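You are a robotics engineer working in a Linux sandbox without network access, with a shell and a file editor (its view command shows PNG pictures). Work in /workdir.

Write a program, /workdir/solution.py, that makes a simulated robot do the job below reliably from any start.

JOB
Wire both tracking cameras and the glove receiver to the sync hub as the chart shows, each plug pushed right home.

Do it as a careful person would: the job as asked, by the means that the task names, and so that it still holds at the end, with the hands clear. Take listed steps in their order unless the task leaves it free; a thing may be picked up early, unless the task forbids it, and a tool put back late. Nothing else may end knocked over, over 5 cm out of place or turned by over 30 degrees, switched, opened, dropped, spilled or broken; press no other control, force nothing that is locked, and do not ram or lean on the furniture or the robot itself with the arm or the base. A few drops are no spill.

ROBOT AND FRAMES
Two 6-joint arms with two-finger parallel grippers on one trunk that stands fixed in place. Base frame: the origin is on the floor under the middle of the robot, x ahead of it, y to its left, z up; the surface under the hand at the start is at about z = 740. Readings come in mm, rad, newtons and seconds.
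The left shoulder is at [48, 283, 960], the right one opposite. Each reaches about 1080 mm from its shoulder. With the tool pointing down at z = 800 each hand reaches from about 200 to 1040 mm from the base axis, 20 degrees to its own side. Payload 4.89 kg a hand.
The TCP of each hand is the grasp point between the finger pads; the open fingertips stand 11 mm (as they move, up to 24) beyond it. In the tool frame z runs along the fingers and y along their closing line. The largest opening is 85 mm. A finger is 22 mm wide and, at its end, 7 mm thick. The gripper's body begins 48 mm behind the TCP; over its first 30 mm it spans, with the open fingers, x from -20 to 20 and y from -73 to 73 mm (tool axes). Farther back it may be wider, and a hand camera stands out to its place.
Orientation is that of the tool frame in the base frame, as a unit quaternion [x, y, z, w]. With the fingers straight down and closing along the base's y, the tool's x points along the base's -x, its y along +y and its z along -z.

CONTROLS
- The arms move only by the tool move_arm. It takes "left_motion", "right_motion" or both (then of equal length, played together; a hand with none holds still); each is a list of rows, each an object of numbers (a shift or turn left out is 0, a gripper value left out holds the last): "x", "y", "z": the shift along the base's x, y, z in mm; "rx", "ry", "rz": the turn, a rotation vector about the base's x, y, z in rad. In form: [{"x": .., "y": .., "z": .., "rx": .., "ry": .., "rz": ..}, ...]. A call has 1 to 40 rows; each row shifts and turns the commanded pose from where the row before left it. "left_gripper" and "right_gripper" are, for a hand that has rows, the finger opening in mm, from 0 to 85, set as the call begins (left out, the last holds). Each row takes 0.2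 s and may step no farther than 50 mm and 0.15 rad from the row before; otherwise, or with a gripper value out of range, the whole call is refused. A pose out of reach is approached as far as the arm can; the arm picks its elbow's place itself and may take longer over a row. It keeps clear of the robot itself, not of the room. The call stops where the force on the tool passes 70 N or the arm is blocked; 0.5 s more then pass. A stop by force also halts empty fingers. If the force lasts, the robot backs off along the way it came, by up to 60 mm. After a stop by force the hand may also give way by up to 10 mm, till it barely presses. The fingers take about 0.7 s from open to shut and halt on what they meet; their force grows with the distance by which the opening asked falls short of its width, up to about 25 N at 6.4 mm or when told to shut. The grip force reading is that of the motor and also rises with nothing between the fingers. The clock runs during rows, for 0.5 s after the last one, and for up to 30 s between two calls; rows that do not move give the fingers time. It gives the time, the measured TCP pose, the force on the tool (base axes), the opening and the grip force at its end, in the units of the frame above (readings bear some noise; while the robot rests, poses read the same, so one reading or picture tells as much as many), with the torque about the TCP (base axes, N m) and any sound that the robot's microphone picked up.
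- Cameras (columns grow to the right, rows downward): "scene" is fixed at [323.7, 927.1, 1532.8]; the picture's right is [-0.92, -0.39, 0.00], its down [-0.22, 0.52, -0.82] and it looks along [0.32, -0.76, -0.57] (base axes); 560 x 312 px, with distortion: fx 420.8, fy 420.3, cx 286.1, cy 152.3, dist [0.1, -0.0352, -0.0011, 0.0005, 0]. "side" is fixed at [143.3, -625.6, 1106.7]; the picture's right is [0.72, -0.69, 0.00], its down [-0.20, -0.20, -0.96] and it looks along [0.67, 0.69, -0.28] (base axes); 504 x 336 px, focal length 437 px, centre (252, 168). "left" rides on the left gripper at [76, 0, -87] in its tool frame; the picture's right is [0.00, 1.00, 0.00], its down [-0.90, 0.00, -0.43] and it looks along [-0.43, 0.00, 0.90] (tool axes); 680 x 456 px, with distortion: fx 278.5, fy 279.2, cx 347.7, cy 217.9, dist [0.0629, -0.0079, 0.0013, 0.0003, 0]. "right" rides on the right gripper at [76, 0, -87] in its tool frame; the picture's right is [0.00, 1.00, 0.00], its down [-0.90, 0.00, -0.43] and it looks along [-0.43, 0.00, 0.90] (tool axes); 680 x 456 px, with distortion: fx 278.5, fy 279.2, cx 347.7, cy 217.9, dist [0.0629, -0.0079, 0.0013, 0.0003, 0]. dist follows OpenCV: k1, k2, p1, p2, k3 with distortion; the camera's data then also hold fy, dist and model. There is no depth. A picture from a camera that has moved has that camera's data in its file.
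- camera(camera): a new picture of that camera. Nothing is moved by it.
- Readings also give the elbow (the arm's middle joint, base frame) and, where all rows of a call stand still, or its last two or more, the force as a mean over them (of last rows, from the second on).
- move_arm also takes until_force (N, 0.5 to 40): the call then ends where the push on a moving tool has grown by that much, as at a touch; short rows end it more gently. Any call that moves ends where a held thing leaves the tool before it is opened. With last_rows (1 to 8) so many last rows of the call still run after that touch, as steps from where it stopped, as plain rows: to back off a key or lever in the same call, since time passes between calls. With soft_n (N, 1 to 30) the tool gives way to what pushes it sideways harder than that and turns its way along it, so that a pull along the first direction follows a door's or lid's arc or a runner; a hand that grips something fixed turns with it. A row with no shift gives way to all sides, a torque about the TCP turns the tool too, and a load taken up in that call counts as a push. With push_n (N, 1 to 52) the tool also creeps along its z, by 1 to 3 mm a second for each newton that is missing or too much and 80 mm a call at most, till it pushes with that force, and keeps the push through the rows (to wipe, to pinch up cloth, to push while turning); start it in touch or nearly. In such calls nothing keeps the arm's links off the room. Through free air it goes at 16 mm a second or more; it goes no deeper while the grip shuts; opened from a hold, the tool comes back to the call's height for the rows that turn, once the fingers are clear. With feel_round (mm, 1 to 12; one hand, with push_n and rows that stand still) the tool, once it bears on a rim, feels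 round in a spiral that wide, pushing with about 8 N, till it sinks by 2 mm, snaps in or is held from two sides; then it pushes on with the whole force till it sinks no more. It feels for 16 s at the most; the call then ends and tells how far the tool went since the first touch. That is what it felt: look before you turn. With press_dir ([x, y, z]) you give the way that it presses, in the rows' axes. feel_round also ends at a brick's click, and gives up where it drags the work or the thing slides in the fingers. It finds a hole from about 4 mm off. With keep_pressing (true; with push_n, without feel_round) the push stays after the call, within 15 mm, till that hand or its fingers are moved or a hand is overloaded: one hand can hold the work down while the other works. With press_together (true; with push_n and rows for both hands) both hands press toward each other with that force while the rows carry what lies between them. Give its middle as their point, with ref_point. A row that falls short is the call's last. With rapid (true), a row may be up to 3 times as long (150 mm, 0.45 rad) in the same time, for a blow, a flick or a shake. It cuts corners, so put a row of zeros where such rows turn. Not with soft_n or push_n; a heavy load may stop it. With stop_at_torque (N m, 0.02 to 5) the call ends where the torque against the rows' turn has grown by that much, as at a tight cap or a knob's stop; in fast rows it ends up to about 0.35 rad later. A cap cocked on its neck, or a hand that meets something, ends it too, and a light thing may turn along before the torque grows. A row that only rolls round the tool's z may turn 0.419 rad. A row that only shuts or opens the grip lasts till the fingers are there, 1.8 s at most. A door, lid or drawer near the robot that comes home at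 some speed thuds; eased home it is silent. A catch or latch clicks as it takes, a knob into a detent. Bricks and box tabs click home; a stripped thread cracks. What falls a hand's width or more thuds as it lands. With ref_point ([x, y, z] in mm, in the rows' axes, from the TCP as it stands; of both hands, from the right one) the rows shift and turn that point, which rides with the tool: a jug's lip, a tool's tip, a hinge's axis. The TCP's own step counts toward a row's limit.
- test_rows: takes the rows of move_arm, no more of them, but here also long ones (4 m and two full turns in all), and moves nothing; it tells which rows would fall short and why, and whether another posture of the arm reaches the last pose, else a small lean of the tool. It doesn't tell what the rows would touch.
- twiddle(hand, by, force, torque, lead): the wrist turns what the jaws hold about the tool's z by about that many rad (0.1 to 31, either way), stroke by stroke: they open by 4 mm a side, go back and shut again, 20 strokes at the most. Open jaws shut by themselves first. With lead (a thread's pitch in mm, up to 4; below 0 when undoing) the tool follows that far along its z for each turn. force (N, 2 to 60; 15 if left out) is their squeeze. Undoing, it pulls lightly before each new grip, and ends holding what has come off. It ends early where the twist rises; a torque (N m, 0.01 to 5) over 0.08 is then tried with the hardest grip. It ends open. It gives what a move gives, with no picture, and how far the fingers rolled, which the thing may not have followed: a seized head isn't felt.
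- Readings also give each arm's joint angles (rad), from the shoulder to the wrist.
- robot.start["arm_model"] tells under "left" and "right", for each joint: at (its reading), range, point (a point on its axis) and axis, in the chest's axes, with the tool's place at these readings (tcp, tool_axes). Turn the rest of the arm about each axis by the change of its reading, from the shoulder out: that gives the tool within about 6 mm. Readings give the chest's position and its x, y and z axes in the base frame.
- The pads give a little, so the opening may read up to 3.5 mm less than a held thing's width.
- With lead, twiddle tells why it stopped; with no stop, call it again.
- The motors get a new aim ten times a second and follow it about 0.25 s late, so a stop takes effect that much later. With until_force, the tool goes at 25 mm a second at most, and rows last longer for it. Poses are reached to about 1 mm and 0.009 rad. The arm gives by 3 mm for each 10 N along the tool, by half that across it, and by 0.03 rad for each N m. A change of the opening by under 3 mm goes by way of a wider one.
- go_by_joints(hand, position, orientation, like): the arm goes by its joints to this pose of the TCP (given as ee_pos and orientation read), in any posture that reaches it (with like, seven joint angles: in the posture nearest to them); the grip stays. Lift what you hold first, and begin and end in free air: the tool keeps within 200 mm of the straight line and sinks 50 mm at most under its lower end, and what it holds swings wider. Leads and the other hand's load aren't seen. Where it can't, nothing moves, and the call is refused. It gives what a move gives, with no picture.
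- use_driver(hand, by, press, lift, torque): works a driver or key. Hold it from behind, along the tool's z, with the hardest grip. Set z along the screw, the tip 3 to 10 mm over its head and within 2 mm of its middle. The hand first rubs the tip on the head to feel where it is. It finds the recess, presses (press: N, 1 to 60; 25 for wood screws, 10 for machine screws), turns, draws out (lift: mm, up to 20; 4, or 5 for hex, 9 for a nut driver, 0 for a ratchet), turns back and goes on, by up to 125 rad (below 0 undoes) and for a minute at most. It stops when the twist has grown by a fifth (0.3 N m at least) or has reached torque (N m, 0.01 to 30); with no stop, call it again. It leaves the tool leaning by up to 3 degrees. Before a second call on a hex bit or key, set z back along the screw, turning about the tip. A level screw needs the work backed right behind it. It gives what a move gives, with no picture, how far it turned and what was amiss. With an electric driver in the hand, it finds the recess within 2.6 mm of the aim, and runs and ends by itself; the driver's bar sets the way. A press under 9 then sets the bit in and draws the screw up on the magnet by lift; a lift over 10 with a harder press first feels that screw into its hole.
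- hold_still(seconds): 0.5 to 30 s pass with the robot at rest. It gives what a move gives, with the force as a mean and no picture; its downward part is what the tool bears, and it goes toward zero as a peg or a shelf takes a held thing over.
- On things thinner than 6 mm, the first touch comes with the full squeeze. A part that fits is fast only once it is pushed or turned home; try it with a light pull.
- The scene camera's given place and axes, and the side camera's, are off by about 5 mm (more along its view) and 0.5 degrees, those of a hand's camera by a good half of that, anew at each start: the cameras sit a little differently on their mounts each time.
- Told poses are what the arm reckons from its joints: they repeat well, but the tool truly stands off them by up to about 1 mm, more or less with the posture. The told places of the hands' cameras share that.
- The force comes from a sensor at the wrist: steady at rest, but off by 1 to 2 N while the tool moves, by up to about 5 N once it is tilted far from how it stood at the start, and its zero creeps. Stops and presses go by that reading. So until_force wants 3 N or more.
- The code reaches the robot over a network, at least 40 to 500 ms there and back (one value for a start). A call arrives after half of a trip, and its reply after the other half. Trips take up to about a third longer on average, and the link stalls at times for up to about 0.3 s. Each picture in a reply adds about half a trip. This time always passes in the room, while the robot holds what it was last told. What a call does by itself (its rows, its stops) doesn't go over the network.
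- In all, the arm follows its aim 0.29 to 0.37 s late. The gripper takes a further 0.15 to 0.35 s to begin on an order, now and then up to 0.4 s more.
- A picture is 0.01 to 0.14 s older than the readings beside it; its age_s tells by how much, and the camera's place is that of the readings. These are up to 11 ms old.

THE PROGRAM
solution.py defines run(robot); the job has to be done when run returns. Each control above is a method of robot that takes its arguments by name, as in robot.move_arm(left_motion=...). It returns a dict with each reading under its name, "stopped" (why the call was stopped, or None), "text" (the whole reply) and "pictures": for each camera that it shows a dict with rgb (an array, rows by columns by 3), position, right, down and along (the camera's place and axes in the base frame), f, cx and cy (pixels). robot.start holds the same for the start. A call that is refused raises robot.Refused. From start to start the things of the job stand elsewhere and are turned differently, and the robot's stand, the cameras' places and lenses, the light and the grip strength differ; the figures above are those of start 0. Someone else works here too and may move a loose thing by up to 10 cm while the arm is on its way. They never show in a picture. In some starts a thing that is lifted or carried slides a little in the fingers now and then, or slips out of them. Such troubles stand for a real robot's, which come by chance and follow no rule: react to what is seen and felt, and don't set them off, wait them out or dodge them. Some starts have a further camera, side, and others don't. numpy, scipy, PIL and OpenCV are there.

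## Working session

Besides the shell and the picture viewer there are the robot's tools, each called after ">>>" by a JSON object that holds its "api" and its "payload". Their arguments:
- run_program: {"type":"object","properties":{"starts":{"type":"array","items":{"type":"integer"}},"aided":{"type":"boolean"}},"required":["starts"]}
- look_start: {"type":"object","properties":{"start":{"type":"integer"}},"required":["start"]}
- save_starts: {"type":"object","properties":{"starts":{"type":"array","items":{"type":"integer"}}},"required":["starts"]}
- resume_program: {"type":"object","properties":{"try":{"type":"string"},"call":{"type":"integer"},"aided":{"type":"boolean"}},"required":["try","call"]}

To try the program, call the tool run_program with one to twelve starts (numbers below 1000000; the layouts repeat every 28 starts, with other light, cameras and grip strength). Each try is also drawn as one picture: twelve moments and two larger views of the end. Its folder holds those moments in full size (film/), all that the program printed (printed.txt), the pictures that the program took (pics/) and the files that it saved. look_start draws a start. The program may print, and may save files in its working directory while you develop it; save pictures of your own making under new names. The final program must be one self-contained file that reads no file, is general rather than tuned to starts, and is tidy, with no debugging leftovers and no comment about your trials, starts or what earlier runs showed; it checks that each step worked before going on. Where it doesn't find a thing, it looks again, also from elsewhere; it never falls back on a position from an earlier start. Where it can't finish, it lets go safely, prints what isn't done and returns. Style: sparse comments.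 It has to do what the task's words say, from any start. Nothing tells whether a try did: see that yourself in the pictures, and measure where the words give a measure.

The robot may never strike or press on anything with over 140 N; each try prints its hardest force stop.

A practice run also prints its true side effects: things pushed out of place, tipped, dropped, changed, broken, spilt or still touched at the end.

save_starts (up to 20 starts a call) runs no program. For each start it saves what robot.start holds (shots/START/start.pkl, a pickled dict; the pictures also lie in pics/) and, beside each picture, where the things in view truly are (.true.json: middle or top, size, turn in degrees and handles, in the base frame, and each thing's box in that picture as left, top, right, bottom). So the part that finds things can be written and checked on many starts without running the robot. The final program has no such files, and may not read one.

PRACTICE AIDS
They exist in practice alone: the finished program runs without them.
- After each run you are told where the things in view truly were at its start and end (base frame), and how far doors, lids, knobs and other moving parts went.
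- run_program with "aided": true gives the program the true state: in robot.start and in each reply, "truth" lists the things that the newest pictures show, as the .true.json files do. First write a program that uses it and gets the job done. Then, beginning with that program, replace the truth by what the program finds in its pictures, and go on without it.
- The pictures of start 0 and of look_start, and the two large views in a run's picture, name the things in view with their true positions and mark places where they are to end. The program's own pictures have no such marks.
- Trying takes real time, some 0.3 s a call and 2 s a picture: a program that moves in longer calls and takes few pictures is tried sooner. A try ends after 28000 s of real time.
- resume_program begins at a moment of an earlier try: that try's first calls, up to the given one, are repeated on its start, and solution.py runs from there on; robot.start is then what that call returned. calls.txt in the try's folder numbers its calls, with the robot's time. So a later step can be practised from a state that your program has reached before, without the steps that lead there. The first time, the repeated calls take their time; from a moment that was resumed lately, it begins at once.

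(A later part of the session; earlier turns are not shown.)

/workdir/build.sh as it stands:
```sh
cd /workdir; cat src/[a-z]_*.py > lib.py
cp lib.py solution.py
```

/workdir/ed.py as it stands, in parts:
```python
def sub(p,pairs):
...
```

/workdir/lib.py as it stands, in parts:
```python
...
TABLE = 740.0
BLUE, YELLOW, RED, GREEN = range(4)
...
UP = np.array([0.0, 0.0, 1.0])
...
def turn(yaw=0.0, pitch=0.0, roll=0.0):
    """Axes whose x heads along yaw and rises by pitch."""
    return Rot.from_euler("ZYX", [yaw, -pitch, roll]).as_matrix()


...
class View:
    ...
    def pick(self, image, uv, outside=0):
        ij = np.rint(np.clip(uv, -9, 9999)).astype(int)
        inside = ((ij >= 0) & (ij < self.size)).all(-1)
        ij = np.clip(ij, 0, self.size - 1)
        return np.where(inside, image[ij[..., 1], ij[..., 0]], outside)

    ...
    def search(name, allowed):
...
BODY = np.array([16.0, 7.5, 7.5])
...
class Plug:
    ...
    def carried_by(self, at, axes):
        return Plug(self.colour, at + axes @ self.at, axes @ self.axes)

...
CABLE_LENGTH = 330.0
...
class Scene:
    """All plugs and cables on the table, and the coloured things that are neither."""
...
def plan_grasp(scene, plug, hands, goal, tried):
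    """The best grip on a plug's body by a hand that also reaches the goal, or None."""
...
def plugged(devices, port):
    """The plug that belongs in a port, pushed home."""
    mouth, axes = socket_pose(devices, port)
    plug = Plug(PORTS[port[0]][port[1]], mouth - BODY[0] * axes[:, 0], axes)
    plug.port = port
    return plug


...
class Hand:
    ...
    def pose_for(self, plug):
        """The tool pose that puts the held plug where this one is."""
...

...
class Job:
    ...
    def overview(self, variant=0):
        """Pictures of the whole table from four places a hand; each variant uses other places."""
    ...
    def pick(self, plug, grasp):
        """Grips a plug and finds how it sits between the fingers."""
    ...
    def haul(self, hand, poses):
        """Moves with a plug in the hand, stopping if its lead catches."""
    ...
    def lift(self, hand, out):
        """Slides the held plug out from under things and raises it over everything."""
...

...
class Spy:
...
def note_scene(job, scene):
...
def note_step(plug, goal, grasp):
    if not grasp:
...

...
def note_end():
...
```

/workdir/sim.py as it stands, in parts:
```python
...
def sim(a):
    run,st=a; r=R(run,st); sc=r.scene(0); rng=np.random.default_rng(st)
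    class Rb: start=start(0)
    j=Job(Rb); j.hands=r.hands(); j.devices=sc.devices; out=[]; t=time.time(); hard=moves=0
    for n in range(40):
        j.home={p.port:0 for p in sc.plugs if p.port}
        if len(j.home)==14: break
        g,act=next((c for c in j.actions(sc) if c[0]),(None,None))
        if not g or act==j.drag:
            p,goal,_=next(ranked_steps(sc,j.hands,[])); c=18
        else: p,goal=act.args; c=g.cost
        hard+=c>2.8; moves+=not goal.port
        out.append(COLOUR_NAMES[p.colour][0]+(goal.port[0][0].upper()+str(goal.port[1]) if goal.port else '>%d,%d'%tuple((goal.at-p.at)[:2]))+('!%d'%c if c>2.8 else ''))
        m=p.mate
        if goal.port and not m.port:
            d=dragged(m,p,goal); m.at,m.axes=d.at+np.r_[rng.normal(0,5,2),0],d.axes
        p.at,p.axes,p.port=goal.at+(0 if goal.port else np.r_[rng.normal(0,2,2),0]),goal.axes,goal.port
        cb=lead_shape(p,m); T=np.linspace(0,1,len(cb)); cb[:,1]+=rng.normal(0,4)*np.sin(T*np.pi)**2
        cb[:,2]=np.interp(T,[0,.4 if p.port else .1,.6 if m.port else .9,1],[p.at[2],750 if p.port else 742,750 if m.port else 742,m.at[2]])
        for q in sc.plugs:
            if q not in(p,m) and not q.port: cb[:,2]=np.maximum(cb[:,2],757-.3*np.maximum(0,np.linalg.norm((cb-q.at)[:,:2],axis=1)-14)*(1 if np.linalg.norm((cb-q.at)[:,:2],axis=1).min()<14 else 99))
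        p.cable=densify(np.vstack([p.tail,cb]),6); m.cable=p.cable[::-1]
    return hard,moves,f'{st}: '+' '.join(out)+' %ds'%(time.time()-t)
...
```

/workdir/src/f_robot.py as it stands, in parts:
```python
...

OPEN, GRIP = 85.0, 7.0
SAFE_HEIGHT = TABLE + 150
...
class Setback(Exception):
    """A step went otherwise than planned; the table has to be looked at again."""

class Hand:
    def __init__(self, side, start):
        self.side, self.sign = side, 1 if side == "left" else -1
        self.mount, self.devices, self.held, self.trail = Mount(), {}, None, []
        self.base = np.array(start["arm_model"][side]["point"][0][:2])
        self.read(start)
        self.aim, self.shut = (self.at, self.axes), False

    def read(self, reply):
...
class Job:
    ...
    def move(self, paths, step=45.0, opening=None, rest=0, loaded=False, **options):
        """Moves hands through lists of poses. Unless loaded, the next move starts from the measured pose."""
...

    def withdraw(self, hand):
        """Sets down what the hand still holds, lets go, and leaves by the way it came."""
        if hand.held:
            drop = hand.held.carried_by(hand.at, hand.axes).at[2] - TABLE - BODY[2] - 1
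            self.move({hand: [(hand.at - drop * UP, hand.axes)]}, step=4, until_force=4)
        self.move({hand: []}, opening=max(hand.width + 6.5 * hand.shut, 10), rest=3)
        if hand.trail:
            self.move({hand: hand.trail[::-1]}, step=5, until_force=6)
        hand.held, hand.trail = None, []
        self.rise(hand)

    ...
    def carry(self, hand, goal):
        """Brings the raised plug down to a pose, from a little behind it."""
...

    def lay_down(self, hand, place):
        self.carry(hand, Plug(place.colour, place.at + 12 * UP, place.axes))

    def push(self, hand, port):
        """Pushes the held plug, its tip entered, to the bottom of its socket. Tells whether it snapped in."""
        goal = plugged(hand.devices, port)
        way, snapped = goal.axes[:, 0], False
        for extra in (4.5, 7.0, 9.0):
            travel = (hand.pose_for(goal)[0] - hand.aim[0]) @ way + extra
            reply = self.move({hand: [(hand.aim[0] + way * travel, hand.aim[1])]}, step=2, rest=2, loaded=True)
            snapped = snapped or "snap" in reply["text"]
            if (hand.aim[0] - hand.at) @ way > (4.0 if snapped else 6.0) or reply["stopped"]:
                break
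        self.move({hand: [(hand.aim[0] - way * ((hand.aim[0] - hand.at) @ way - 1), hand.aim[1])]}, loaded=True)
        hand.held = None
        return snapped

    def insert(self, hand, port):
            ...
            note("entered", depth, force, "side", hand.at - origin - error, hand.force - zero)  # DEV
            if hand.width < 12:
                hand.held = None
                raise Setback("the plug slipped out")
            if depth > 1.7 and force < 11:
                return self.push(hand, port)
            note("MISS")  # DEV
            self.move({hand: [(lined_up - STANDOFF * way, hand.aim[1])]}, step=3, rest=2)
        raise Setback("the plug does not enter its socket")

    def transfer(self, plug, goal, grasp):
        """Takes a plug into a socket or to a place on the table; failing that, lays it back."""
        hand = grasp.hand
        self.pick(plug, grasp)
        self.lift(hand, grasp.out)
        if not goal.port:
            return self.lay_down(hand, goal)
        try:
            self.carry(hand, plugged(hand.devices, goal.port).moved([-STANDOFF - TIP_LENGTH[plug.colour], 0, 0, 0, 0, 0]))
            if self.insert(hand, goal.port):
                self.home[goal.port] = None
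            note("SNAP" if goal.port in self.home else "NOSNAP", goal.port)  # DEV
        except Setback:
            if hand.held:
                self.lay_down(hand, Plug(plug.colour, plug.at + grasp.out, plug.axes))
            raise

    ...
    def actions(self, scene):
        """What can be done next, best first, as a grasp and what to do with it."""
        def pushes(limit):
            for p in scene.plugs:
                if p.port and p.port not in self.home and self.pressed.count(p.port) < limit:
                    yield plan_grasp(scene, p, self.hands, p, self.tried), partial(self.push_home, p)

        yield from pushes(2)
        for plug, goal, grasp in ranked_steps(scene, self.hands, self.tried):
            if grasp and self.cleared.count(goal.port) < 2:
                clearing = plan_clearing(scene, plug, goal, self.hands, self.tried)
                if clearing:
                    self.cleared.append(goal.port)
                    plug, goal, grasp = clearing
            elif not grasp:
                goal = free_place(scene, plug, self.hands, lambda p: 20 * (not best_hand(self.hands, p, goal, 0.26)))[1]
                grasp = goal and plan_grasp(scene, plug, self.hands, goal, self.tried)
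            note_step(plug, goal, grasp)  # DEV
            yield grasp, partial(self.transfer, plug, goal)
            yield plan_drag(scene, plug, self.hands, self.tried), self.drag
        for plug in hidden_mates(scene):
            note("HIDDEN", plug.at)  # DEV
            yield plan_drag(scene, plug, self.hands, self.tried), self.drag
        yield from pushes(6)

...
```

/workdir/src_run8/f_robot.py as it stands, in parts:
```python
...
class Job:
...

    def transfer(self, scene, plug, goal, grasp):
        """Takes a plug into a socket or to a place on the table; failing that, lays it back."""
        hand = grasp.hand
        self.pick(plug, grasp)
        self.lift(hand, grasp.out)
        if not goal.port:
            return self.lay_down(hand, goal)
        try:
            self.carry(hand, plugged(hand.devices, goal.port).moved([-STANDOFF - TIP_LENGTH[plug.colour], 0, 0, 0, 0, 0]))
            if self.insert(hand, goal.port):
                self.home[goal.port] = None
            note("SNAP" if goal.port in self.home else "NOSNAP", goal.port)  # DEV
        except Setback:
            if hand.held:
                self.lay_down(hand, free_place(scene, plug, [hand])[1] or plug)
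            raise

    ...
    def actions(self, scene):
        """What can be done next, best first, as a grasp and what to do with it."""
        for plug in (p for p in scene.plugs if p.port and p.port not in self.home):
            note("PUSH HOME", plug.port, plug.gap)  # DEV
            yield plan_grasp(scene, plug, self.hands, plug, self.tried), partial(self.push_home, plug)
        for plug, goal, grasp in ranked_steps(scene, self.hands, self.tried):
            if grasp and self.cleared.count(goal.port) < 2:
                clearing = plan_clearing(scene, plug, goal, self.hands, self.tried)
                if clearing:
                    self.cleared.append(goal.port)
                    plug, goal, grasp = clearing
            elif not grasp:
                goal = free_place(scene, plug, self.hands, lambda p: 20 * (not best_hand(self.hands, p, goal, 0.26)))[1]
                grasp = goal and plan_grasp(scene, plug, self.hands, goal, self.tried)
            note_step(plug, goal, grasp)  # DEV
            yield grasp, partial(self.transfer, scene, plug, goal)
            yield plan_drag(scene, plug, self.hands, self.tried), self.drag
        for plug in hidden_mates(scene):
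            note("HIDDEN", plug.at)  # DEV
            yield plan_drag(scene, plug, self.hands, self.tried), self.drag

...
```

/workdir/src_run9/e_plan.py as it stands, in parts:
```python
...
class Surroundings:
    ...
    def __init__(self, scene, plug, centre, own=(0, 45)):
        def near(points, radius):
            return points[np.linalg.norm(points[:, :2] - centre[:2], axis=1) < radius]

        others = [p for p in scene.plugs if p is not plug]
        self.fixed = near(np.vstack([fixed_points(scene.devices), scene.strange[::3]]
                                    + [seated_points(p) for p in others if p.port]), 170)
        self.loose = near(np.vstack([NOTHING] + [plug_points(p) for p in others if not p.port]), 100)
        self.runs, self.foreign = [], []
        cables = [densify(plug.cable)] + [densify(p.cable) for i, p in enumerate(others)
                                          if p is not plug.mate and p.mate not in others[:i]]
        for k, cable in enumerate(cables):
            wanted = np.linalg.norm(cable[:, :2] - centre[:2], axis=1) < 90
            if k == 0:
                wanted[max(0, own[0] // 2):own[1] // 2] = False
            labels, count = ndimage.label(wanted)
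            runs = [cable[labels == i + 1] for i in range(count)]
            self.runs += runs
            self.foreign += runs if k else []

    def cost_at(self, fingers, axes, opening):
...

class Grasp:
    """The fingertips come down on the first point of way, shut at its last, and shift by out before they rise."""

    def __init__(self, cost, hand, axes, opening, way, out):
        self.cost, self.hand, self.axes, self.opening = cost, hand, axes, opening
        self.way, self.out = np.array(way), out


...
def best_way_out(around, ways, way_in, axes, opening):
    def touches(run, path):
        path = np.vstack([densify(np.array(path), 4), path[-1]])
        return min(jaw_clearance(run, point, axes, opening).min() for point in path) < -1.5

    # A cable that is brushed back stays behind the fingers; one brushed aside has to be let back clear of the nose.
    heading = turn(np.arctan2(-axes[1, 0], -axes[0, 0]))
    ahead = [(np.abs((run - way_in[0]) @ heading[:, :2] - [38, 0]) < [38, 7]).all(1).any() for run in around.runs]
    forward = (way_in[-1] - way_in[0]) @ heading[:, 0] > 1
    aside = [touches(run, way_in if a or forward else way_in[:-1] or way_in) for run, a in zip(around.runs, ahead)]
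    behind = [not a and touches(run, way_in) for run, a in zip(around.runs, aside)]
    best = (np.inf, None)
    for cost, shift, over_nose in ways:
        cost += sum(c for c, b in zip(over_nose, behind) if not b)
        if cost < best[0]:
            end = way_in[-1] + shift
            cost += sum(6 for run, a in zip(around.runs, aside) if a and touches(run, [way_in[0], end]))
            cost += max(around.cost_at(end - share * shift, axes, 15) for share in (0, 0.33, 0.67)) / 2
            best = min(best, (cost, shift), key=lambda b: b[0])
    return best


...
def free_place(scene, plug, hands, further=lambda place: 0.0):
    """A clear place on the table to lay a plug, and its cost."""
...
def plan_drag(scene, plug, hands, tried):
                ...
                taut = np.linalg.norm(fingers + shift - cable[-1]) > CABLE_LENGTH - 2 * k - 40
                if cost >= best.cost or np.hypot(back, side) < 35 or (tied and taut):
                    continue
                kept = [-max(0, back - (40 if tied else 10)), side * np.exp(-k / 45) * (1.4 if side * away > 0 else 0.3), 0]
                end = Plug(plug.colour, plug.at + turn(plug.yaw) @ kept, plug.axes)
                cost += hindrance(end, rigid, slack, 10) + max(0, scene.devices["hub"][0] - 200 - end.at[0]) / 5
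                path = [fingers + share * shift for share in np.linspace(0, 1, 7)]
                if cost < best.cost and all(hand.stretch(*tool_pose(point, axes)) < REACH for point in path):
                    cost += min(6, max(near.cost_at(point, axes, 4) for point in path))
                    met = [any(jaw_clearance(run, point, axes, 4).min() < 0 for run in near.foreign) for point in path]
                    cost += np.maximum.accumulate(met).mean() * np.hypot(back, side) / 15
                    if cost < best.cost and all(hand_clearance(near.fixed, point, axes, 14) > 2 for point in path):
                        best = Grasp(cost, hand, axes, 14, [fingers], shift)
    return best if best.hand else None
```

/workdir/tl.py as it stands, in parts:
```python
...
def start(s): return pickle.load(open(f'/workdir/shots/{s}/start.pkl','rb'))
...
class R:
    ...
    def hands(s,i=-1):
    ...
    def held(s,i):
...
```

View /workdir/v/a.png

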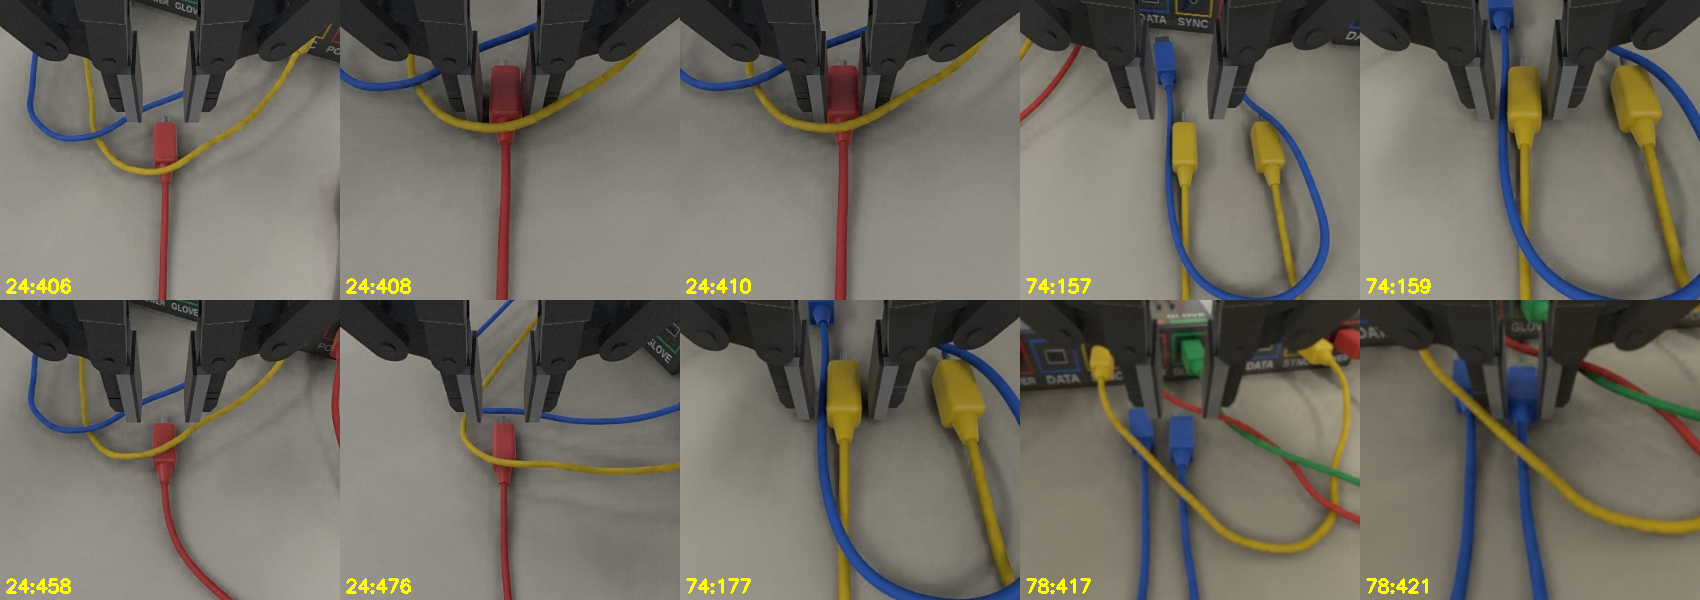

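```bash
cd /workdir && cat > t21.py <<'E'
from tl import *
import glob,re
for d in sorted(glob.glob('runs/00[789]_*')):
    r=R(int(d[5:8]),int(d.split('start')[1])); sc=None
    for l in open(d+'/log.txt'):
        m=re.search(r'SCENE (\d+)',l)
        if m: sc=r.S['scenes'][int(m[1])]; k=m[1]
        m=re.search(r'mv . \[([^\]]*)\]',l)
        if m and sc:
            at=np.array(m[1].split(),float)
            if at[2]>816 or at[0]>830: continue
            o=[]
            for i,p in enumerate(sc['plugs']):
                if p['port'] and p['mate'] is not None and p['mate']>i and sc['plugs'][p['mate']]['port']:
                    c=p['cable'][:,:2]; dd=cv2.pointPolygonTest(c.astype('f4'),tuple(at[:2]),True)
                    f=lambda q:np.linalg.norm(c[[0,-1]]-q,axis=1).sum()
                    if dd>-12 and f(at[:2])>250: o.append((p['colour'],round(dd),round(f(at[:2])),round(max(map(f,c)))))
            if o or 'stopped' in l: print(d[5:],k,l.split()[0],at,'STOP' if 'stopped' in l else '',o)
E
python t21.py | cut -c1-140
```

```text
007_start19 4 [157 [735.8 196.5 766.1]  [(2, 12, 276, 299)]
007_start19 4 [159 [735.9 196.5 766.1]  [(2, 12, 276, 299)]
007_start19 4 [161 [734.  196.5 815. ]  [(2, 11, 279, 299)]
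007_start19 12 [369 [741.9  13.5 771.2]  [(0, 8, 287, 306)]
007_start19 12 [371 [741.9  13.5 771.3]  [(0, 8, 287, 306)]
007_start2 10 [310 [748.1  84.7 765.9]  [(2, 28, 255, 305)]
007_start2 10 [312 [748.1  84.7 765.9]  [(2, 28, 255, 305)]
007_start2 10 [314 [743.5 102.4 814.4]  [(2, 15, 263, 305)]
007_start20 9 [287 [756.7 -40.9 767.3]  [(2, 21, 264, 298)]
007_start20 9 [289 [756.7 -40.9 767.4]  [(2, 21, 264, 298)]
007_start20 9 [291 [754.7 -42.  814.3]  [(2, 19, 267, 298)]
007_start20 10 [313 [776.9  32.9 779.5] STOP []
007_start20 14 [410 [737.1 -16.3 767.1]  [(1, 8, 296, 311)]
007_start20 14 [412 [737.  -16.3 767.1]  [(1, 8, 297, 311)]
007_start20 14 [413 [736.9 -16.3 767.1]  [(1, 8, 297, 311)]
007_start26 3 [129 [787.3 -37.5 771.3] STOP []
007_start4 12 [356 [ 807.1 -187.   779.5] STOP []
007_start4 17 [468 [ 813.6 -173.9  780. ] STOP []
007_start8 9 [292 [769.3 -74.3 769.2] STOP []
007_start8 10 [309 [749.1 -52.5 767. ]  [(0, 21, 274, 308)]
007_start8 10 [311 [749.1 -52.5 767.1]  [(0, 21, 274, 308)]
007_start8 10 [313 [747.9 -54.5 814.2]  [(0, 20, 276, 308)]
008_start33 12 [369 [774.1   6.  767.1]  [(2, 0, 267, 272)]
008_start33 12 [371 [774.2   6.3 766.9]  [(2, 0, 267, 272)]
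008_start33 12 [373 [771.6   6.5 813.8]  [(2, -3, 271, 272)]
008_start35 14 [407 [727.5  11.2 773.2] STOP []
008_start35 15 [424 [731.1  10.3 776.1] STOP []
008_start35 18 [496 [ 748.5 -178.   767.7] STOP [(3, -1, 303, 303)]
008_start35 18 [497 [ 748.9 -178.2  767.7]  [(3, 0, 302, 303)]
008_start38 15 [435 [ 773.3 -167.8  764.7]  [(3, 28, 270, 310)]
008_start38 15 [436 [ 773.4 -167.8  764.7]  [(3, 28, 270, 310)]
008_start38 15 [437 [ 746.9 -169.7  768.2] STOP [(3, 3, 305, 310)]
008_start38 15 [438 [ 747.8 -170.   767.8]  [(3, 3, 304, 310)]
008_start38 20 [546 [ 755.3 -115.2  767. ] STOP [(1, 10, 267, 309)]
008_start38 20 [547 [ 755.  -114.8  767.1]  [(1, 10, 268, 309)]
008_start38 24 [630 [ 742.  -149.3  766.6]  [(3, -6, 315, 313)]
008_start38 24 [632 [ 742.1 -149.4  766.7]  [(3, -6, 315, 313)]
008_start38 24 [634 [ 738.7 -158.8  814.2]  [(3, -5, 318, 313)]
008_start38 25 [657 [ 779.3 -143.8  777.8]  [(3, 17, 266, 311)]
008_start38 25 [658 [ 779.3 -143.6  777.8]  [(3, 17, 266, 311)]
008_start38 26 [675 [ 794.3 -122.9  770.8]  [(3, 8, 254, 312)]
008_start38 26 [676 [ 794.3 -122.8  770.7]  [(3, 8, 254, 312)]
008_start42 14 [409 [ 755.1 -157.1  773. ] STOP [(1, 16, 269, 308)]
008_start42 14 [410 [ 755.  -157.8  772.9]  [(1, 15, 269, 308)]
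008_start42 15 [426 [ 766.2 -153.9  767.7]  [(1, 24, 252, 307)]
008_start42 15 [428 [ 766.3 -153.8  767.6]  [(1, 24, 252, 307)]
008_start42 15 [430 [ 764.5 -154.7  814.6]  [(1, 23, 255, 307)]
008_start44 13 [393 [748.8 187.2 766.2] STOP [(1, 29, 256, 309), (2, -9, 268, 309)]
008_start44 13 [394 [749.1 187.1 766.4]  [(1, 29, 256, 309), (2, -9, 267, 309)]
008_start44 16 [459 [743.7 139.7 769.3] STOP [(1, 3, 272, 309), (2, 17, 264, 306)]
008_start44 16 [460 [743.  139.1 768. ]  [(1, 3, 274, 309), (2, 16, 265, 306)]
008_start44 17 [476 [730.7 194.9 768.2] STOP [(1, -5, 288, 309), (2, -8, 301, 307)]
008_start44 17 [477 [730.5 195.1 767. ]  [(1, -5, 288, 309), (2, -8, 302, 307)]
008_start44 18 [493 [739.7 156.  769.7]  [(1, 19, 273, 309), (2, 18, 271, 305)]
008_start44 18 [495 [739.8 156.1 769.5]  [(1, 19, 273, 309), (2, 18, 271, 305)]
008_start49 8 [261 [798.5 -41.6 768.4] STOP []
008_start50 6 [199 [752.2 142.3 767.2]  [(2, 31, 251, 309)]
008_start50 6 [203 [749.9 151.5 815.4]  [(2, 22, 255, 309)]
008_start50 12 [348 [ 710.6 -131.8  768.6] STOP []
008_start50 13 [365 [ 752.8 -148.9  767.7] STOP [(3, 10, 296, 315)]
008_start50 13 [367 [ 752.7 -149.2  767.5]  [(3, 10, 296, 315)]
008_start50 13 [369 [ 751.2 -148.9  815.4]  [(3, 9, 298, 315)]
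008_start51 10 [307 [738.1  87.8 779.5] STOP [(2, 15, 273, 302)]
008_start51 10 [308 [738.   87.8 779.6]  [(2, 15, 273, 302)]
009_start24 7 [225 [752.5 216.6 766.8]  [(1, 15, 256, 302)]
009_start24 7 [227 [752.6 216.5 766.7]  [(1, 15, 256, 302)]
009_start24 7 [229 [750.3 216.7 814.1]  [(1, 14, 260, 302)]
009_start24 14 [407 [ 752.  -123.6  766.4]  [(1, 15, 275, 309)]
009_start24 14 [409 [ 752.  -123.5  766.4]  [(1, 16, 275, 309)]
009_start24 14 [411 [ 744.2 -128.2  807. ] STOP [(1, 7, 289, 309)]
009_start24 14 [412 [ 743.9 -128.3  767.9]  [(1, 7, 289, 309)]
009_start24 14 [413 [ 744.1 -127.9  767.7]  [(1, 7, 289, 309)]
009_start24 14 [414 [ 742.3 -129.9  792.8] STOP [(1, 5, 292, 309)]
009_start24 14 [415 [ 742.3 -129.7  792.7]  [(1, 5, 292, 309)]
009_start24 14 [416 [ 742.5 -130.1  800.9] STOP [(1, 5, 292, 309)]
009_start24 16 [459 [ 759.1 -120.4  780.1] STOP [(1, 17, 262, 309)]
009_start24 16 [460 [ 759.1 -120.2  780.2]  [(1, 17, 262, 309)]
009_start24 16 [461 [ 752.6 -107.2  782.1]  [(1, 23, 269, 309)]
009_start24 17 [477 [759.8 -80.9 767.4] STOP [(0, 11, 261, 308), (1, 22, 256, 309)]
009_start24 17 [478 [759.9 -80.8 767. ]  [(0, 11, 261, 308), (1, 22, 256, 309)]
009_start24 18 [495 [ 748.3 -115.7  769.6]  [(1, 17, 277, 310)]
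009_start24 18 [497 [ 748.2 -115.5  769.1]  [(1, 17, 277, 310)]
009_start24 18 [499 [ 749.6 -135.   815.3]  [(1, 2, 282, 310)]
009_start25 0 [56 [ 704.5 -135.7  768.1] STOP []
009_start63 17 [471 [ 784.7 -169.   767.6]  [(3, 35, 258, 311)]
009_start63 17 [473 [ 784.7 -169.   767.8]  [(3, 35, 258, 311)]
009_start63 17 [475 [ 782.1 -169.5  815.3]  [(3, 34, 261, 311)]
009_start66 5 [181 [814.8 -87.5 770. ] STOP []
009_start74 13 [374 [758.9  38.2 766.6]  [(0, 15, 267, 299)]
009_start74 13 [376 [759.   38.2 766.5]  [(0, 15, 267, 299)]
009_start74 13 [378 [756.9  37.7 814.4]  [(0, 14, 270, 299)]
009_start78 12 [354 [ 792.4 -200.8  813.6]  [(3, 33, 250, 310)]
009_start78 14 [401 [664.  -16.2 767.9] STOP []
009_start78 16 [445 [ 738.8 -121.   768.5] STOP [(1, -2, 296, 307), (2, -8, 291, 309)]
009_start78 16 [446 [ 751.3 -106.2  767.7]  [(1, 18, 273, 307)]
009_start78 16 [447 [ 751.4 -106.3  767.9]  [(1, 18, 273, 307)]
```

```bash
cd /workdir && python - <<'E'
from ed import sub
sub('src/e_plan.py',[
('''        self.runs, self.foreign = [], []
''','''        self.runs, self.foreign = [], []
        self.loops = [p.cable[:, :2].astype(np.float32) for p in others if p.port and p.mate and p.mate.port]
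'''),
('''

class Grasp:''','''
    def strain(self, start, end):
        """The cost of drawing a plugged-in loop taut, for fingers that come down inside it."""
        cost = 0.0
        for loop in self.loops:
            if cv2.pointPolygonTest(loop, start[:2].tolist(), False) > 0:
                before, after = (np.linalg.norm(loop[[0, -1]] - point[:2], axis=1).sum() for point in (start, end))
                cost = max(cost, (after - max(before + 4, 0.75 * CABLE_LENGTH)) / 5)
        return cost


class Grasp:'''),
('''for share in (0, 0.33, 0.67)) / 2
''','''for share in (0, 0.33, 0.67)) / 2
            cost += max(around.strain(way_in[0], point) for point in (way_in[-1], end))
'''),
('''                    cost += min(6, max(near.cost_at(point, axes, 4) for point in path))
''','''                    cost += min(6, max(near.cost_at(point, axes, 4) for point in path)) + near.strain(fingers, path[-1])
'''),
])
sub('src/f_robot.py',[
('''class Hand:''','''class Misfit(Setback):
    """The held plug does not enter its socket."""


class Hand:'''),
(('    def withdraw(','        self.move({hand: []}, opening=max'),'''    def lower(self, hand):
        drop = hand.held.carried_by(hand.at, hand.axes).at[2] - TABLE - BODY[2] - 1
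        self.move({hand: [(hand.at - drop * UP, hand.axes)]}, step=4, until_force=4)

    def withdraw(self, hand):
        """Sets down what the hand still holds, lets go, and leaves by the way it came."""
        if hand.held:
            self.lower(hand)
'''),
(('    def lay_down(','    def push('),'''    def lay_down(self, hand, place, untwist=False):
        """Leaves the held plug at a clear place. Let go just over the table, its cable turns it right side up."""
        self.carry(hand, Plug(place.colour, place.at + 14 * UP, place.axes))
        if not untwist:
            self.lower(hand)
        self.move({hand: []}, opening=RELEASE, rest=2)
        hand.held = None

'''),
('OPEN, GRIP = 85.0, 7.0','OPEN, RELEASE, GRIP = 85.0, 34.0, 7.0'),
('raise Setback("the plug does not enter its socket")','raise Misfit("the plug does not enter its socket")'),
('def transfer(self, plug, goal, grasp)','def transfer(self, scene, plug, goal, grasp)'),
('partial(self.transfer, plug, goal)','partial(self.transfer, scene, plug, goal)'),
('''        except Setback:
            if hand.held:
                self.lay_down(hand, Plug(plug.colour, plug.at + grasp.out, plug.axes))
''','''        except Misfit:
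            self.lay_down(hand, free_place(scene, plug, [hand])[1] or plug, untwist=True)
            raise
        except Setback:
            if hand.held:
                self.carry(hand, Plug(plug.colour, plug.at + grasp.out + 14 * UP, plug.axes))
'''),
])
s=open('sim.py').read().replace('p,goal=act.args;','p,goal=act.args[1:];');open('sim.py','w').write(s)
E
sh build.sh; OMP_NUM_THREADS=1 python t12.py 9:24:14 9:24:16 9:24:17 8:38:15 8:38:20 8:44:13 8:35:18 9:78:16 2>&1 | sed 's/  */ /g' | cut -c1-200; sh lg.sh 9 54 | grep yellow | cut -c1-90; sed -n 1,30p exp.py | head -40
```

```text
24 14 14 0 0.5 STEP red [ 755.91 -121.75 747.5 ] 28 ('hub', 5) ('r', 4.2, 25, ([[-2. , 26. , 9.82], [-2. , -0. , 9.82], [-2. , -0. , -4.58]]), ([-10.,0.]))
24 16 14 0 0.5 STEP red [ 749.17 -125.24 747.92] 27 ('hub', 5) ('r', 5.7, 25, ([[-32.19, -9. ,6.27], [-32.19, -0. ,6.27], [-31.83, -0. , -4.65], [ -1.85, -0. , -4.65]]), ([-44., -8.]))
 plan 3.7
24 17 14 0 0.6 STEP red [ 748.95 -113.98 747.5 ] 70 ('hub', 5) ('r', 6.2, 25, ([[-36. ,9. ,7.32], [-36. , -0. ,7.32], [-36. , -0. , -4.58], [ -6. , -0. , -4.58]]), ([-56., -0.]))
 plan 5.5
38 15 14 0 0.6 BLOCKED red [ 851.95 -141.93 747.5 ]
 drag [[ 727.38 -183.78 740.8 ]] [-55.76 -46.81 0. ] 15.703704097499052
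38 20 14 0 0.6 STEP red [ 751.99 -117.17 747.5 ] 63 ('hub', 5) ('r', 6.2, 25, ([[-22. , 14. ,9.82], [-22. ,0. ,9.82], [-22. ,0. , -4.58], [ -2. ,0. , -4.58]]), ([-44.,8.]))
 plan 5.2
44 13 14 0 0.6 STEP blue [738.04 188.11 747.5 ] -4 ('hub', 0) ('l', 7.0, 25, ([[-32. , -9. ,8.83], [-32. , -0. ,8.83], [-32. , -0. , -3.07], [ -2. ,0. , -3.07]]), ([-70., -0.]))
 plan 4.8
35 18 13 1 0.6 HIDDEN [ 926.6 -246.21 747.5 ]
 drag [[ 856.09 -211.55 740.8 ]] [-111.34 35.04 0. ] 3.067856839319084
78 16 14 0 0.5 BLOCKED blue [871.31 -18.7 747.5 ]
 drag [[795.35 -53.33 740.8 ]] [-20.4 -29.73 0. ] 16.103172568105336
99 s2 | MOVE yellow [825 -66 747] -5 [839 -73 747] r 1 21 [[1 -0 -4]] [-2 0]
122 s3 | STEP yellow [820 -114 749] -19 RC 1 r 0 25 [[-2 0 -4]] [-2 -0] | SNAP RC 1
201 s6 | STEP yellow [842 -89 747] 1 hub 4 r 0 25 [[-2 -0 -4]] [-2 -0] | SNAP hub 4
254 s8 | STEP yellow [786 192 747] -13 hub 1 l 0 25 [[-2 0 -4]] [-2 -0] | SNAP hub 1
281 s9 | STEP yellow [806 241 747] 42 LC 1 l 0 25 [[-2 0 -4]] [-2 -0] | SNAP LC 1
def run(robot):
    import sys
    sys.stdout=open('log.txt','w',buffering=1)
    np.set_printoptions(precision=2,suppress=True,linewidth=200)
    b=B(robot); h='right'; M=Mount(); M.error=np.array(CAL[h][0]); dev={n:np.array(v) for n,v in CAL[h][1].items()}
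    def view(n=None): return View(b.pic(h,n),M,b.last[h+'_gripper_width'])
    b.go(h,[830,-330,775],pose(),grip=24,wait=2)
    b.go(h,[830,-330,750],step=1,until_force=4)
    b.go(h,wait=3)
    b.go(h,[830,-330,820])
    PI=0.25
    def tool(axes): return Rot.from_matrix(axes)*pose(0,PI)
    for k,(c,at,yaw,port) in enumerate([(BLUE,[779,-38,747.5],4,('hub',3)),(YELLOW,[764,-130,747.5],17,('hub',4)),(RED,[815,13,747.5],19,('hub',2)),(GREEN,[731,-322,747.5],-15,('glove receiver',0))]):
        p=Plug(c,at,turn(np.radians(yaw)))
        b.go(h,p.world([25,40,85]),tool(p.axes),grip=26,wait=2); V=[view('a%d'%k)]
        b.go(h,p.world([15,0,55]),tool(p.axes),wait=2); V+=[view('b%d'%k)]
        p=fit_plug(p,V,[8,8,1,.05,.05,.2],(20,15,10,6,4,3,2,2)); print('PLUG',p.at,np.degrees(p.yaw),p.support)
        p.axes=turn(p.yaw); R=tool(p.axes)
        g=p.world([-1,0,-2.5])-R.apply([0,0,23.5])
        b.go(h,g+[0,0,20],R); b.go(h,g,R,step=5,until_force=5); b.go(h,grip=0,wait=5)
        v=view('c%d'%k); q=fit_plug(p,[v],[3,2,2,.05,.1,.05]); print('HELD',(q.at-v.tool_at)@v.tool_axes,np.degrees(Rot.from_matrix(p.axes.T@q.axes).as_rotvec()),(q.at-p.at)@p.axes,q.support)
        loc=((q.at-v.tool_at)@v.tool_axes,v.tool_axes.T@q.axes)
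        S,A=socket_pose(dev,port); R=tool(A)
        b.go(h,g+[0,0,40])
        tipl=loc[0]+loc[1][:,0]*(16+TIP_LENGTH[c])
        t=S-A[:,0]*5-R.apply(tipl)
        b.go(h,t+[-5,0,10],R,step=25); b.go(h,t,R,wait=3)
        v=view('d%d'%k); p=Plug(c,v.tool_at+v.tool_axes@loc[0],v.tool_axes@loc[1]); q=fit_plug(p,[v],[3,2,2,.05,.1,.05]); print('HELD',(q.at-v.tool_at)@v.tool_axes,np.degrees(Rot.from_matrix(q.axes).as_rotvec()),q.tip-S,q.support)
        t=t+(S-A[:,0]*5-q.tip)
        b.go(h,t,wait=3)
```

```bash
cd /workdir && cat > mk.py <<'E'
# python mk.py run start bodyfile : test program with the calibration of an earlier try
import sys,pickle
S=pickle.load(open('runs/%03d_start%s/state.pkl'%(int(sys.argv[1]),sys.argv[2]),'rb'))['scenes'][0]
L=lambda d:{k:v.tolist() for k,v in d.items()}
open('solution.py','w').write(open('lib.py').read()+f'''
def setup(robot):
    job=Job(Spy(robot)); A=lambda d:{{k:np.array(v) for k,v in d.items()}}
    job.devices=A({L(S['devices'])}); job.middle=job.devices['hub'][:2]
    for h,(e,d) in zip(job.hands,{[(e.tolist(),L(d)) for e,d in S['hands']]}): h.mount.error,h.devices=np.array(e),A(d)
    return job
def see(job):
    sc=Scene(job.overview(0),job.devices,job.plugs); note_scene(job,sc); job.plugs=sc.plugs; return sc
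def near(sc,c,xy): return min((p for p in sc.plugs if p.colour==c and not p.port),key=lambda p:np.linalg.norm(p.at[:2]-xy))
'''+open(sys.argv[3]).read())
E
cat > x1.py <<'E'
def run(robot):
    job=setup(robot); sc=see(job); p=near(sc,BLUE,[773,18]); h=job.hands[1]
    g=plan_grasp(sc,p,[h],p,[]); job.pick(p,g); job.lift(h,g.out)
    job.haul(h,[h.pose_for(Plug(0,p.at+[-10,10,50],p.axes@turn(roll=1.15))),h.pose_for(Plug(0,p.at+[-10,10,25],p.axes@turn(roll=1.15)))])
    job.withdraw(h)
    for k in range(3):
        sc=see(job); p=near(sc,BLUE,[773,28]); goal=plugged(job.devices,('hub',3)); print('plug',p.at)
        g=plan_grasp(sc,p,job.hands,goal,[])
        try: job.transfer(sc,p,goal,g)
        except Setback as e: print('setback',e)
        job.withdraw(g.hand)
        if job.home: break
    print(job.home); note_end()
E
python mk.py 9 54 x1.py
```

```text
(no output)
```

>>> {"api": "resume_program", "payload": {"try": "009_start54", "call": 47}}

```text
start 54: the program crashed; ended at 78 s after 20 calls; force stops 0; side effects: rig3 lead a is still touched; rig3 lead b is still touched; picture: runs/010_start54/film.png
truly, at the start (base frame, mm): blue data lead middle [742.0, 283.0, 743.0]; blue plug middle [836.0, 341.0, 747.0], turned -72.0 degrees; blue plug middle [852.0, 292.0, 747.0], turned -72.0 degrees; yellow sync lead middle [688.0, 241.0, 744.0]; yellow plug middle [798.0, 243.0, 748.0], turned -103.0 degrees; yellow plug middle [788.0, 192.0, 747.0], turned -103.0 degrees; red power lead middle [715.0, 112.0, 743.0]; red plug middle [818.0, 146.0, 747.0], turned -86.0 degrees; red plug middle [822.0, 94.0, 747.0], turned -86.0 degrees; blue data lead middle [665.0, 1.0, 743.0]; blue plug middle [773.0, 18.0, 747.0], turned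 -95.0 degrees; blue plug middle [769.0, -34.0, 747.0], turned -95.0 degrees; yellow sync lead middle [714.0, -78.0, 744.0]; yellow plug middle [824.0, -81.0, 747.0], turned -106.0 degrees; yellow plug middle [809.0, -131.0, 747.0], turned -106.0 degrees; red power lead middle [623.0, -129.0, 743.0]
truly, at the end (base frame, mm): blue data lead middle [742.0, 283.0, 743.0]; blue plug middle [836.0, 341.0, 747.0], turned -72.0 degrees; blue plug middle [852.0, 292.0, 747.0], turned -72.0 degrees; yellow sync lead middle [688.0, 241.0, 744.0]; yellow plug middle [798.0, 243.0, 748.0], turned -103.0 degrees; yellow plug middle [788.0, 192.0, 747.0], turned -103.0 degrees; red power lead middle [715.0, 112.0, 743.0]; red plug middle [818.0, 146.0, 747.0], turned -86.0 degrees; red plug middle [822.0, 94.0, 747.0], turned -86.0 degrees; blue data lead middle [661.0, 7.0, 755.0]; blue plug middle [766.0, 28.0, 774.0], turned -95.0 degrees; blue plug middle [769.0, -34.0, 748.0], turned -95.0 degrees; yellow sync lead middle [714.0, -78.0, 744.0]; yellow plug middle [824.0, -81.0, 747.0], turned -106.0 degrees; yellow plug middle [809.0, -131.0, 747.0], turned -106.0 degrees; red power lead middle [623.0, -129.0, 743.0]
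Traceback (most recent call last):
  File "solution.py", line 1737, in run
    job.haul(h,[h.pose_for(Plug(0,p.at+[-10,10,50],p.axes@turn(roll=1.15))),h.pose_for(Plug(0,p.at+[-10,10,25],p.axes@turn(roll=1.15)))])
    ~~~~~~~~^^^^^^^^^^^^^^^^^^^^^^^^^^^^^^^^^^^^^^^^^^^^^^^^^^^^^^^^^^^^^^^^^^^^^^^^^^^^^^^^^^^^^^^^^^^^^^^^^^^^^^^^^^^^^^^^^^^^^^^^^^^^^
  File "solution.py", line 1452, in haul
    raise Setback("the lead was held back")
<run_path>.Setback: the lead was held back
```

```bash
cd /workdir && tail -2 runs/010_start54/log.txt | cut -c1-200; python - <<'E'
s=open('x1.py').read()
s=s.replace("job.haul(h,[h.pose_for(Plug(0,p.at+[-10,10,50],p.axes@turn(roll=1.15))),h.pose_for(Plug(0,p.at+[-10,10,25],p.axes@turn(roll=1.15)))])","job.move({h:[h.pose_for(Plug(0,p.at+[-10,10,50],p.axes@turn(roll=1.05)))]})")
open('x1.py','w').write(s)
E
python mk.py 9 54 x1.py
```

```text
[19 49s]    mv r [765.4  18.5 814.8] [-0.41 -0.47  0.35] F [-0.13 -0.87 -0.99] w 15.1 
[20 53s]    mv r [758.2  10.9 782. ] [ 0.38 -0.61  1.71] F [-4.39 -0.81  1.37] w 15.1 ['stopped in row 13 (right hand): the force on the tool changed by as much as was asked; the commanded pose now ']
```

>>> {"api": "resume_program", "payload": {"try": "009_start54", "call": 47}}

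```text
start 54: the program ran to its end; ended at 141 s after 52 calls; force stops 0; side effects: none; picture: runs/011_start54/film.png
truly, at the start (base frame, mm): blue data lead middle [742.0, 283.0, 743.0]; blue plug middle [836.0, 341.0, 747.0], turned -72.0 degrees; blue plug middle [852.0, 292.0, 747.0], turned -72.0 degrees; yellow sync lead middle [688.0, 241.0, 744.0]; yellow plug middle [798.0, 243.0, 748.0], turned -103.0 degrees; yellow plug middle [788.0, 192.0, 747.0], turned -103.0 degrees; red power lead middle [715.0, 112.0, 743.0]; red plug middle [818.0, 146.0, 747.0], turned -86.0 degrees; red plug middle [822.0, 94.0, 747.0], turned -86.0 degrees; blue data lead middle [665.0, 1.0, 743.0]; blue plug middle [773.0, 18.0, 747.0], turned -95.0 degrees; blue plug middle [769.0, -34.0, 747.0], turned -95.0 degrees; yellow sync lead middle [714.0, -78.0, 744.0]; yellow plug middle [824.0, -81.0, 747.0], turned -106.0 degrees; yellow plug middle [809.0, -131.0, 747.0], turned -106.0 degrees; red power lead middle [623.0, -129.0, 743.0]
truly, at the end (base frame, mm): blue data lead middle [742.0, 283.0, 743.0]; blue plug middle [836.0, 341.0, 747.0], turned -72.0 degrees; blue plug middle [852.0, 292.0, 747.0], turned -72.0 degrees; yellow sync lead middle [688.0, 241.0, 744.0]; yellow plug middle [798.0, 243.0, 748.0], turned -103.0 degrees; yellow plug middle [788.0, 192.0, 747.0], turned -103.0 degrees; red power lead middle [715.0, 112.0, 743.0]; red plug middle [818.0, 146.0, 747.0], turned -86.0 degrees; red plug middle [822.0, 94.0, 747.0], turned -86.0 degrees; blue data lead middle [751.0, 43.0, 751.0]; blue plug middle [885.0, 35.0, 770.0], turned -90.0 degrees; blue plug middle [786.0, -51.0, 747.0], turned -123.0 degrees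; yellow sync lead middle [714.0, -78.0, 744.0]; yellow plug middle [824.0, -81.0, 747.0], turned -106.0 degrees; yellow plug middle [809.0, -131.0, 747.0], turned -106.0 degrees; red power lead middle [623.0, -129.0, 743.0]
plug [767.85  39.63 747.5 ]
{('hub', 3): None}
{'SCENE': 2, 'CLINGS': 1, 'SNAP': 1} real 95s 329 MB
```

```bash
cd /workdir && cat > x2.py <<'E'
def run(robot):
    job=setup(robot); lift=job.lift; insert=job.insert
    def slide(d,pitch):
        def f(h,out):
            p=h.held.carried_by(h.at,h.axes); job.move({h:[]},opening=20,rest=3)
            Rr=p.axes@turn(pitch=pitch)@p.axes.T
            job.move({h:[(p.at+Rr@(h.at-p.at)+p.axes@d,Rr@h.axes)]},step=3,rest=2); job.move({h:[]},opening=GRIP,rest=3); lift(h,out)
        return f
    def slip(h,out):
        lift(h,out); job.move({h:[]},opening=24,rest=3); job.move({h:[]},opening=GRIP,rest=0); h.width=15
    def misfit(h,port): raise Misfit('forced')
    for c,xy,port,l,i in [(BLUE,[773,18],('hub',3),slide([4,0,2],0),insert),(RED,[818,146],('left camera',2),slide([-3,0,2.5],0.2),insert),(YELLOW,[809,-131],('right camera',1),slide([0,0,1],-0.18),insert),
        (RED,[822,94],('hub',2),slide([0,0,5],0),insert),(YELLOW,[798,243],('left camera',1),slip,insert),(BLUE,[836,341],('left camera',0),lift,misfit),(BLUE,[836,341],('left camera',0),slide([-5,0,4],0.1),insert)]:
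        sc=see(job); p=near(sc,c,xy); goal=plugged(job.devices,port); job.lift,job.insert=l,i
        g=plan_grasp(sc,p,job.hands,goal,[])
        if not g: print('no grasp',port); continue
        note_step(p,goal,g)
        try: job.transfer(sc,p,goal,g)
        except Setback as e: print('setback',port,e)
        job.withdraw(g.hand)
    see(job); print(job.home); note_end()
E
python mk.py 9 54 x2.py
```

```text
(no output)
```

>>> {"api": "resume_program", "payload": {"try": "009_start54", "call": 47}}

```text
start 54: the program ran to its end; ended at 430 s after 217 calls; force stops 0; side effects: none; picture: runs/012_start54/film.png
truly, at the start (base frame, mm): blue data lead middle [742.0, 283.0, 743.0]; blue plug middle [836.0, 341.0, 747.0], turned -72.0 degrees; blue plug middle [852.0, 292.0, 747.0], turned -72.0 degrees; yellow sync lead middle [688.0, 241.0, 744.0]; yellow plug middle [798.0, 243.0, 748.0], turned -103.0 degrees; yellow plug middle [788.0, 192.0, 747.0], turned -103.0 degrees; red power lead middle [715.0, 112.0, 743.0]; red plug middle [818.0, 146.0, 747.0], turned -86.0 degrees; red plug middle [822.0, 94.0, 747.0], turned -86.0 degrees; blue data lead middle [665.0, 1.0, 743.0]; blue plug middle [773.0, 18.0, 747.0], turned -95.0 degrees; blue plug middle [769.0, -34.0, 747.0], turned -95.0 degrees; yellow sync lead middle [714.0, -78.0, 744.0]; yellow plug middle [824.0, -81.0, 747.0], turned -106.0 degrees; yellow plug middle [809.0, -131.0, 747.0], turned -106.0 degrees; red power lead middle [623.0, -129.0, 743.0]
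truly, at the end (base frame, mm): blue data lead middle [769.0, 272.0, 748.0]; blue plug middle [885.0, 281.0, 769.0], turned -90.0 degrees; blue plug middle [856.0, 292.0, 747.0], turned -64.0 degrees; yellow sync lead middle [698.0, 250.0, 744.0]; yellow plug middle [814.0, 250.0, 747.0], turned -102.0 degrees; yellow plug middle [788.0, 191.0, 747.0], turned -103.0 degrees; red power lead middle [784.0, 149.0, 754.0]; red plug middle [883.0, 209.0, 770.0], turned -90.0 degrees; red plug middle [883.0, 71.0, 769.0], turned -90.0 degrees; blue data lead middle [757.0, 51.0, 749.0]; blue plug middle [885.0, 35.0, 770.0], turned -90.0 degrees; blue plug middle [790.0, -49.0, 747.0], turned -132.0 degrees; yellow sync lead middle [750.0, -137.0, 754.0]; yellow plug middle [826.0, -82.0, 747.0], turned -91.0 degrees; yellow plug middle [879.0, -175.0, 770.0], turned -91.0 degrees; red power lead middle [624.0, -130.0, 743.0]
setback ('left camera', 1) the plug slipped out
setback ('left camera', 0) forced
{('hub', 3): None, ('left camera', 2): None, ('hub', 2): None, ('left camera', 0): None}
{'SCENE': 8, 'STEP': 7, 'SLID': 4, 'SNAP': 4, 'MISS': 1, 'NOSNAP': 1} real 363s 348 MB
```

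```bash
cd /workdir && sh build.sh; grep -E "STEP|fit|entered|SNAP|heard: [^s]" runs/012_start54/log.txt | awk '/STEP/{n=0} / fit /{n++; if(n<3) next} {print}' | sed -E 's/  */ /g; s/^\[([0-9]+) [0-9]+s\]/\1/; s/\(.[lr].,.*//; s/side.*//' | cut -c1-130
```

```text
12 STEP blue [772.51 18.38 747.5 ] -5 ('hub', 3) 
18 fit 2 (10, 'left') d [ 0.39 0.49 -0.04] [-0.05 0.19 -0.08] in tool [-2.94 0.49 19.32] 0.99
24 fit 3 (11, 'left') d [-3.37 0.08 -2.83] [-0.12 0.9 0.04] in tool [ 0.75 0.58 21.71] 0.99
26 fit 4 (12, 'left') d [-0. 0.01 0.01] [ 0.02 -0.07 0. ] in tool [ 0.75 0.59 21.7 ] 0.98
27 entered 3.59 2.13 
30 SNAP ('hub', 3)
44 STEP red [818.28 146.36 747.5 ] 4 ('left camera', 2) 
50 fit 7 (23, 'left') d [ 0.18 0.5 -0.03] [ 0.01 0.17 -0.33] in tool [-3.16 0.5 19.66] 0.97
56 fit 8 (24, 'left') d [ 0.14 0.04 -0.56] [-0.16 11.64 0.02] in tool [-3.22 0.54 20.23] 0.86
58 fit 9 (25, 'left') d [-0.03 -0.02 -0.01] [-0.08 0.11 -0. ] in tool [-3.19 0.52 20.23] 0.81
59 entered 2.21 8.13 
61 SNAP ('left camera', 2)
75 STEP yellow [ 807.63 -130.11 747.5 ] -17 ('right camera', 1) 
81 fit 12 (36, 'right') d [-1.15 0.05 -0.09] [-0.01 0.6 -0.38] in tool [-0.1 0.05 18.94] 0.98
87 fit 13 (37, 'right') d [ 0.23 -0.03 0.03] [ 0.02 -0.2 0.28] in tool [-0.33 0.02 18.93] 0.99
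88 entered -0.99 16.25 
90 fit 14 (38, 'right') d [0.02 0.01 0.02] [ 0.05 -0.17 0.11] in tool [-0.35 0.03 18.91] 0.99
91 entered 1.93 4.75 
93 NOSNAP ('right camera', 1)
107 STEP red [829.88 95.9 747.5 ] -30 ('hub', 2) 
113 fit 17 (49, 'left') d [ 0.31 0.58 -0.04] [-0.08 0.22 0.34] in tool [-3.44 0.58 19.92] 0.94
119 fit 18 (50, 'left') d [-1.58 -0.18 -1.9 ] [ 0.37 3.96 -0.51] in tool [-1.63 0.39 21.6 ] 0.98
121 fit 19 (51, 'left') d [-0.15 0.03 -0.01] [0.02 0.05 0.09] in tool [-1.48 0.42 21.59] 0.97
122 entered 2.34 9.06 
124 SNAP ('hub', 2)
138 STEP yellow [796.08 244.36 747.91] -13 ('left camera', 1) 
144 fit 22 (62, 'left') d [ 0.32 0.55 -0.02] [ 0. 0.07 -0.21] in tool [-3.04 0.55 19.07] 1.0
162 STEP blue [834.71 341.55 747.5 ] 17 ('left camera', 0) 
168 fit 25 (73, 'left') d [ 0.67 0.63 -0.03] [-0.06 0.18 0.09] in tool [-2.99 0.63 20.46] 1.0
186 STEP blue [819.85 351.21 747.5 ] 18 ('left camera', 0) 
192 fit 28 (84, 'left') d [ 0.37 0.62 -0.03] [-0.07 0.15 -0.09] in tool [-2.22 0.62 19.12] 1.0
198 fit 29 (85, 'left') d [ 0.74 -0.23 0. ] [0.06 8.86 0.02] in tool [-2.95 0.39 19.21] 0.82
200 fit 30 (86, 'left') d [ 0.07 0.04 -0. ] [-0.02 0.04 0.12] in tool [-3.02 0.43 19.23] 0.78
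201 entered 2.57 7.96 
203 SNAP ('left camera', 0)
```

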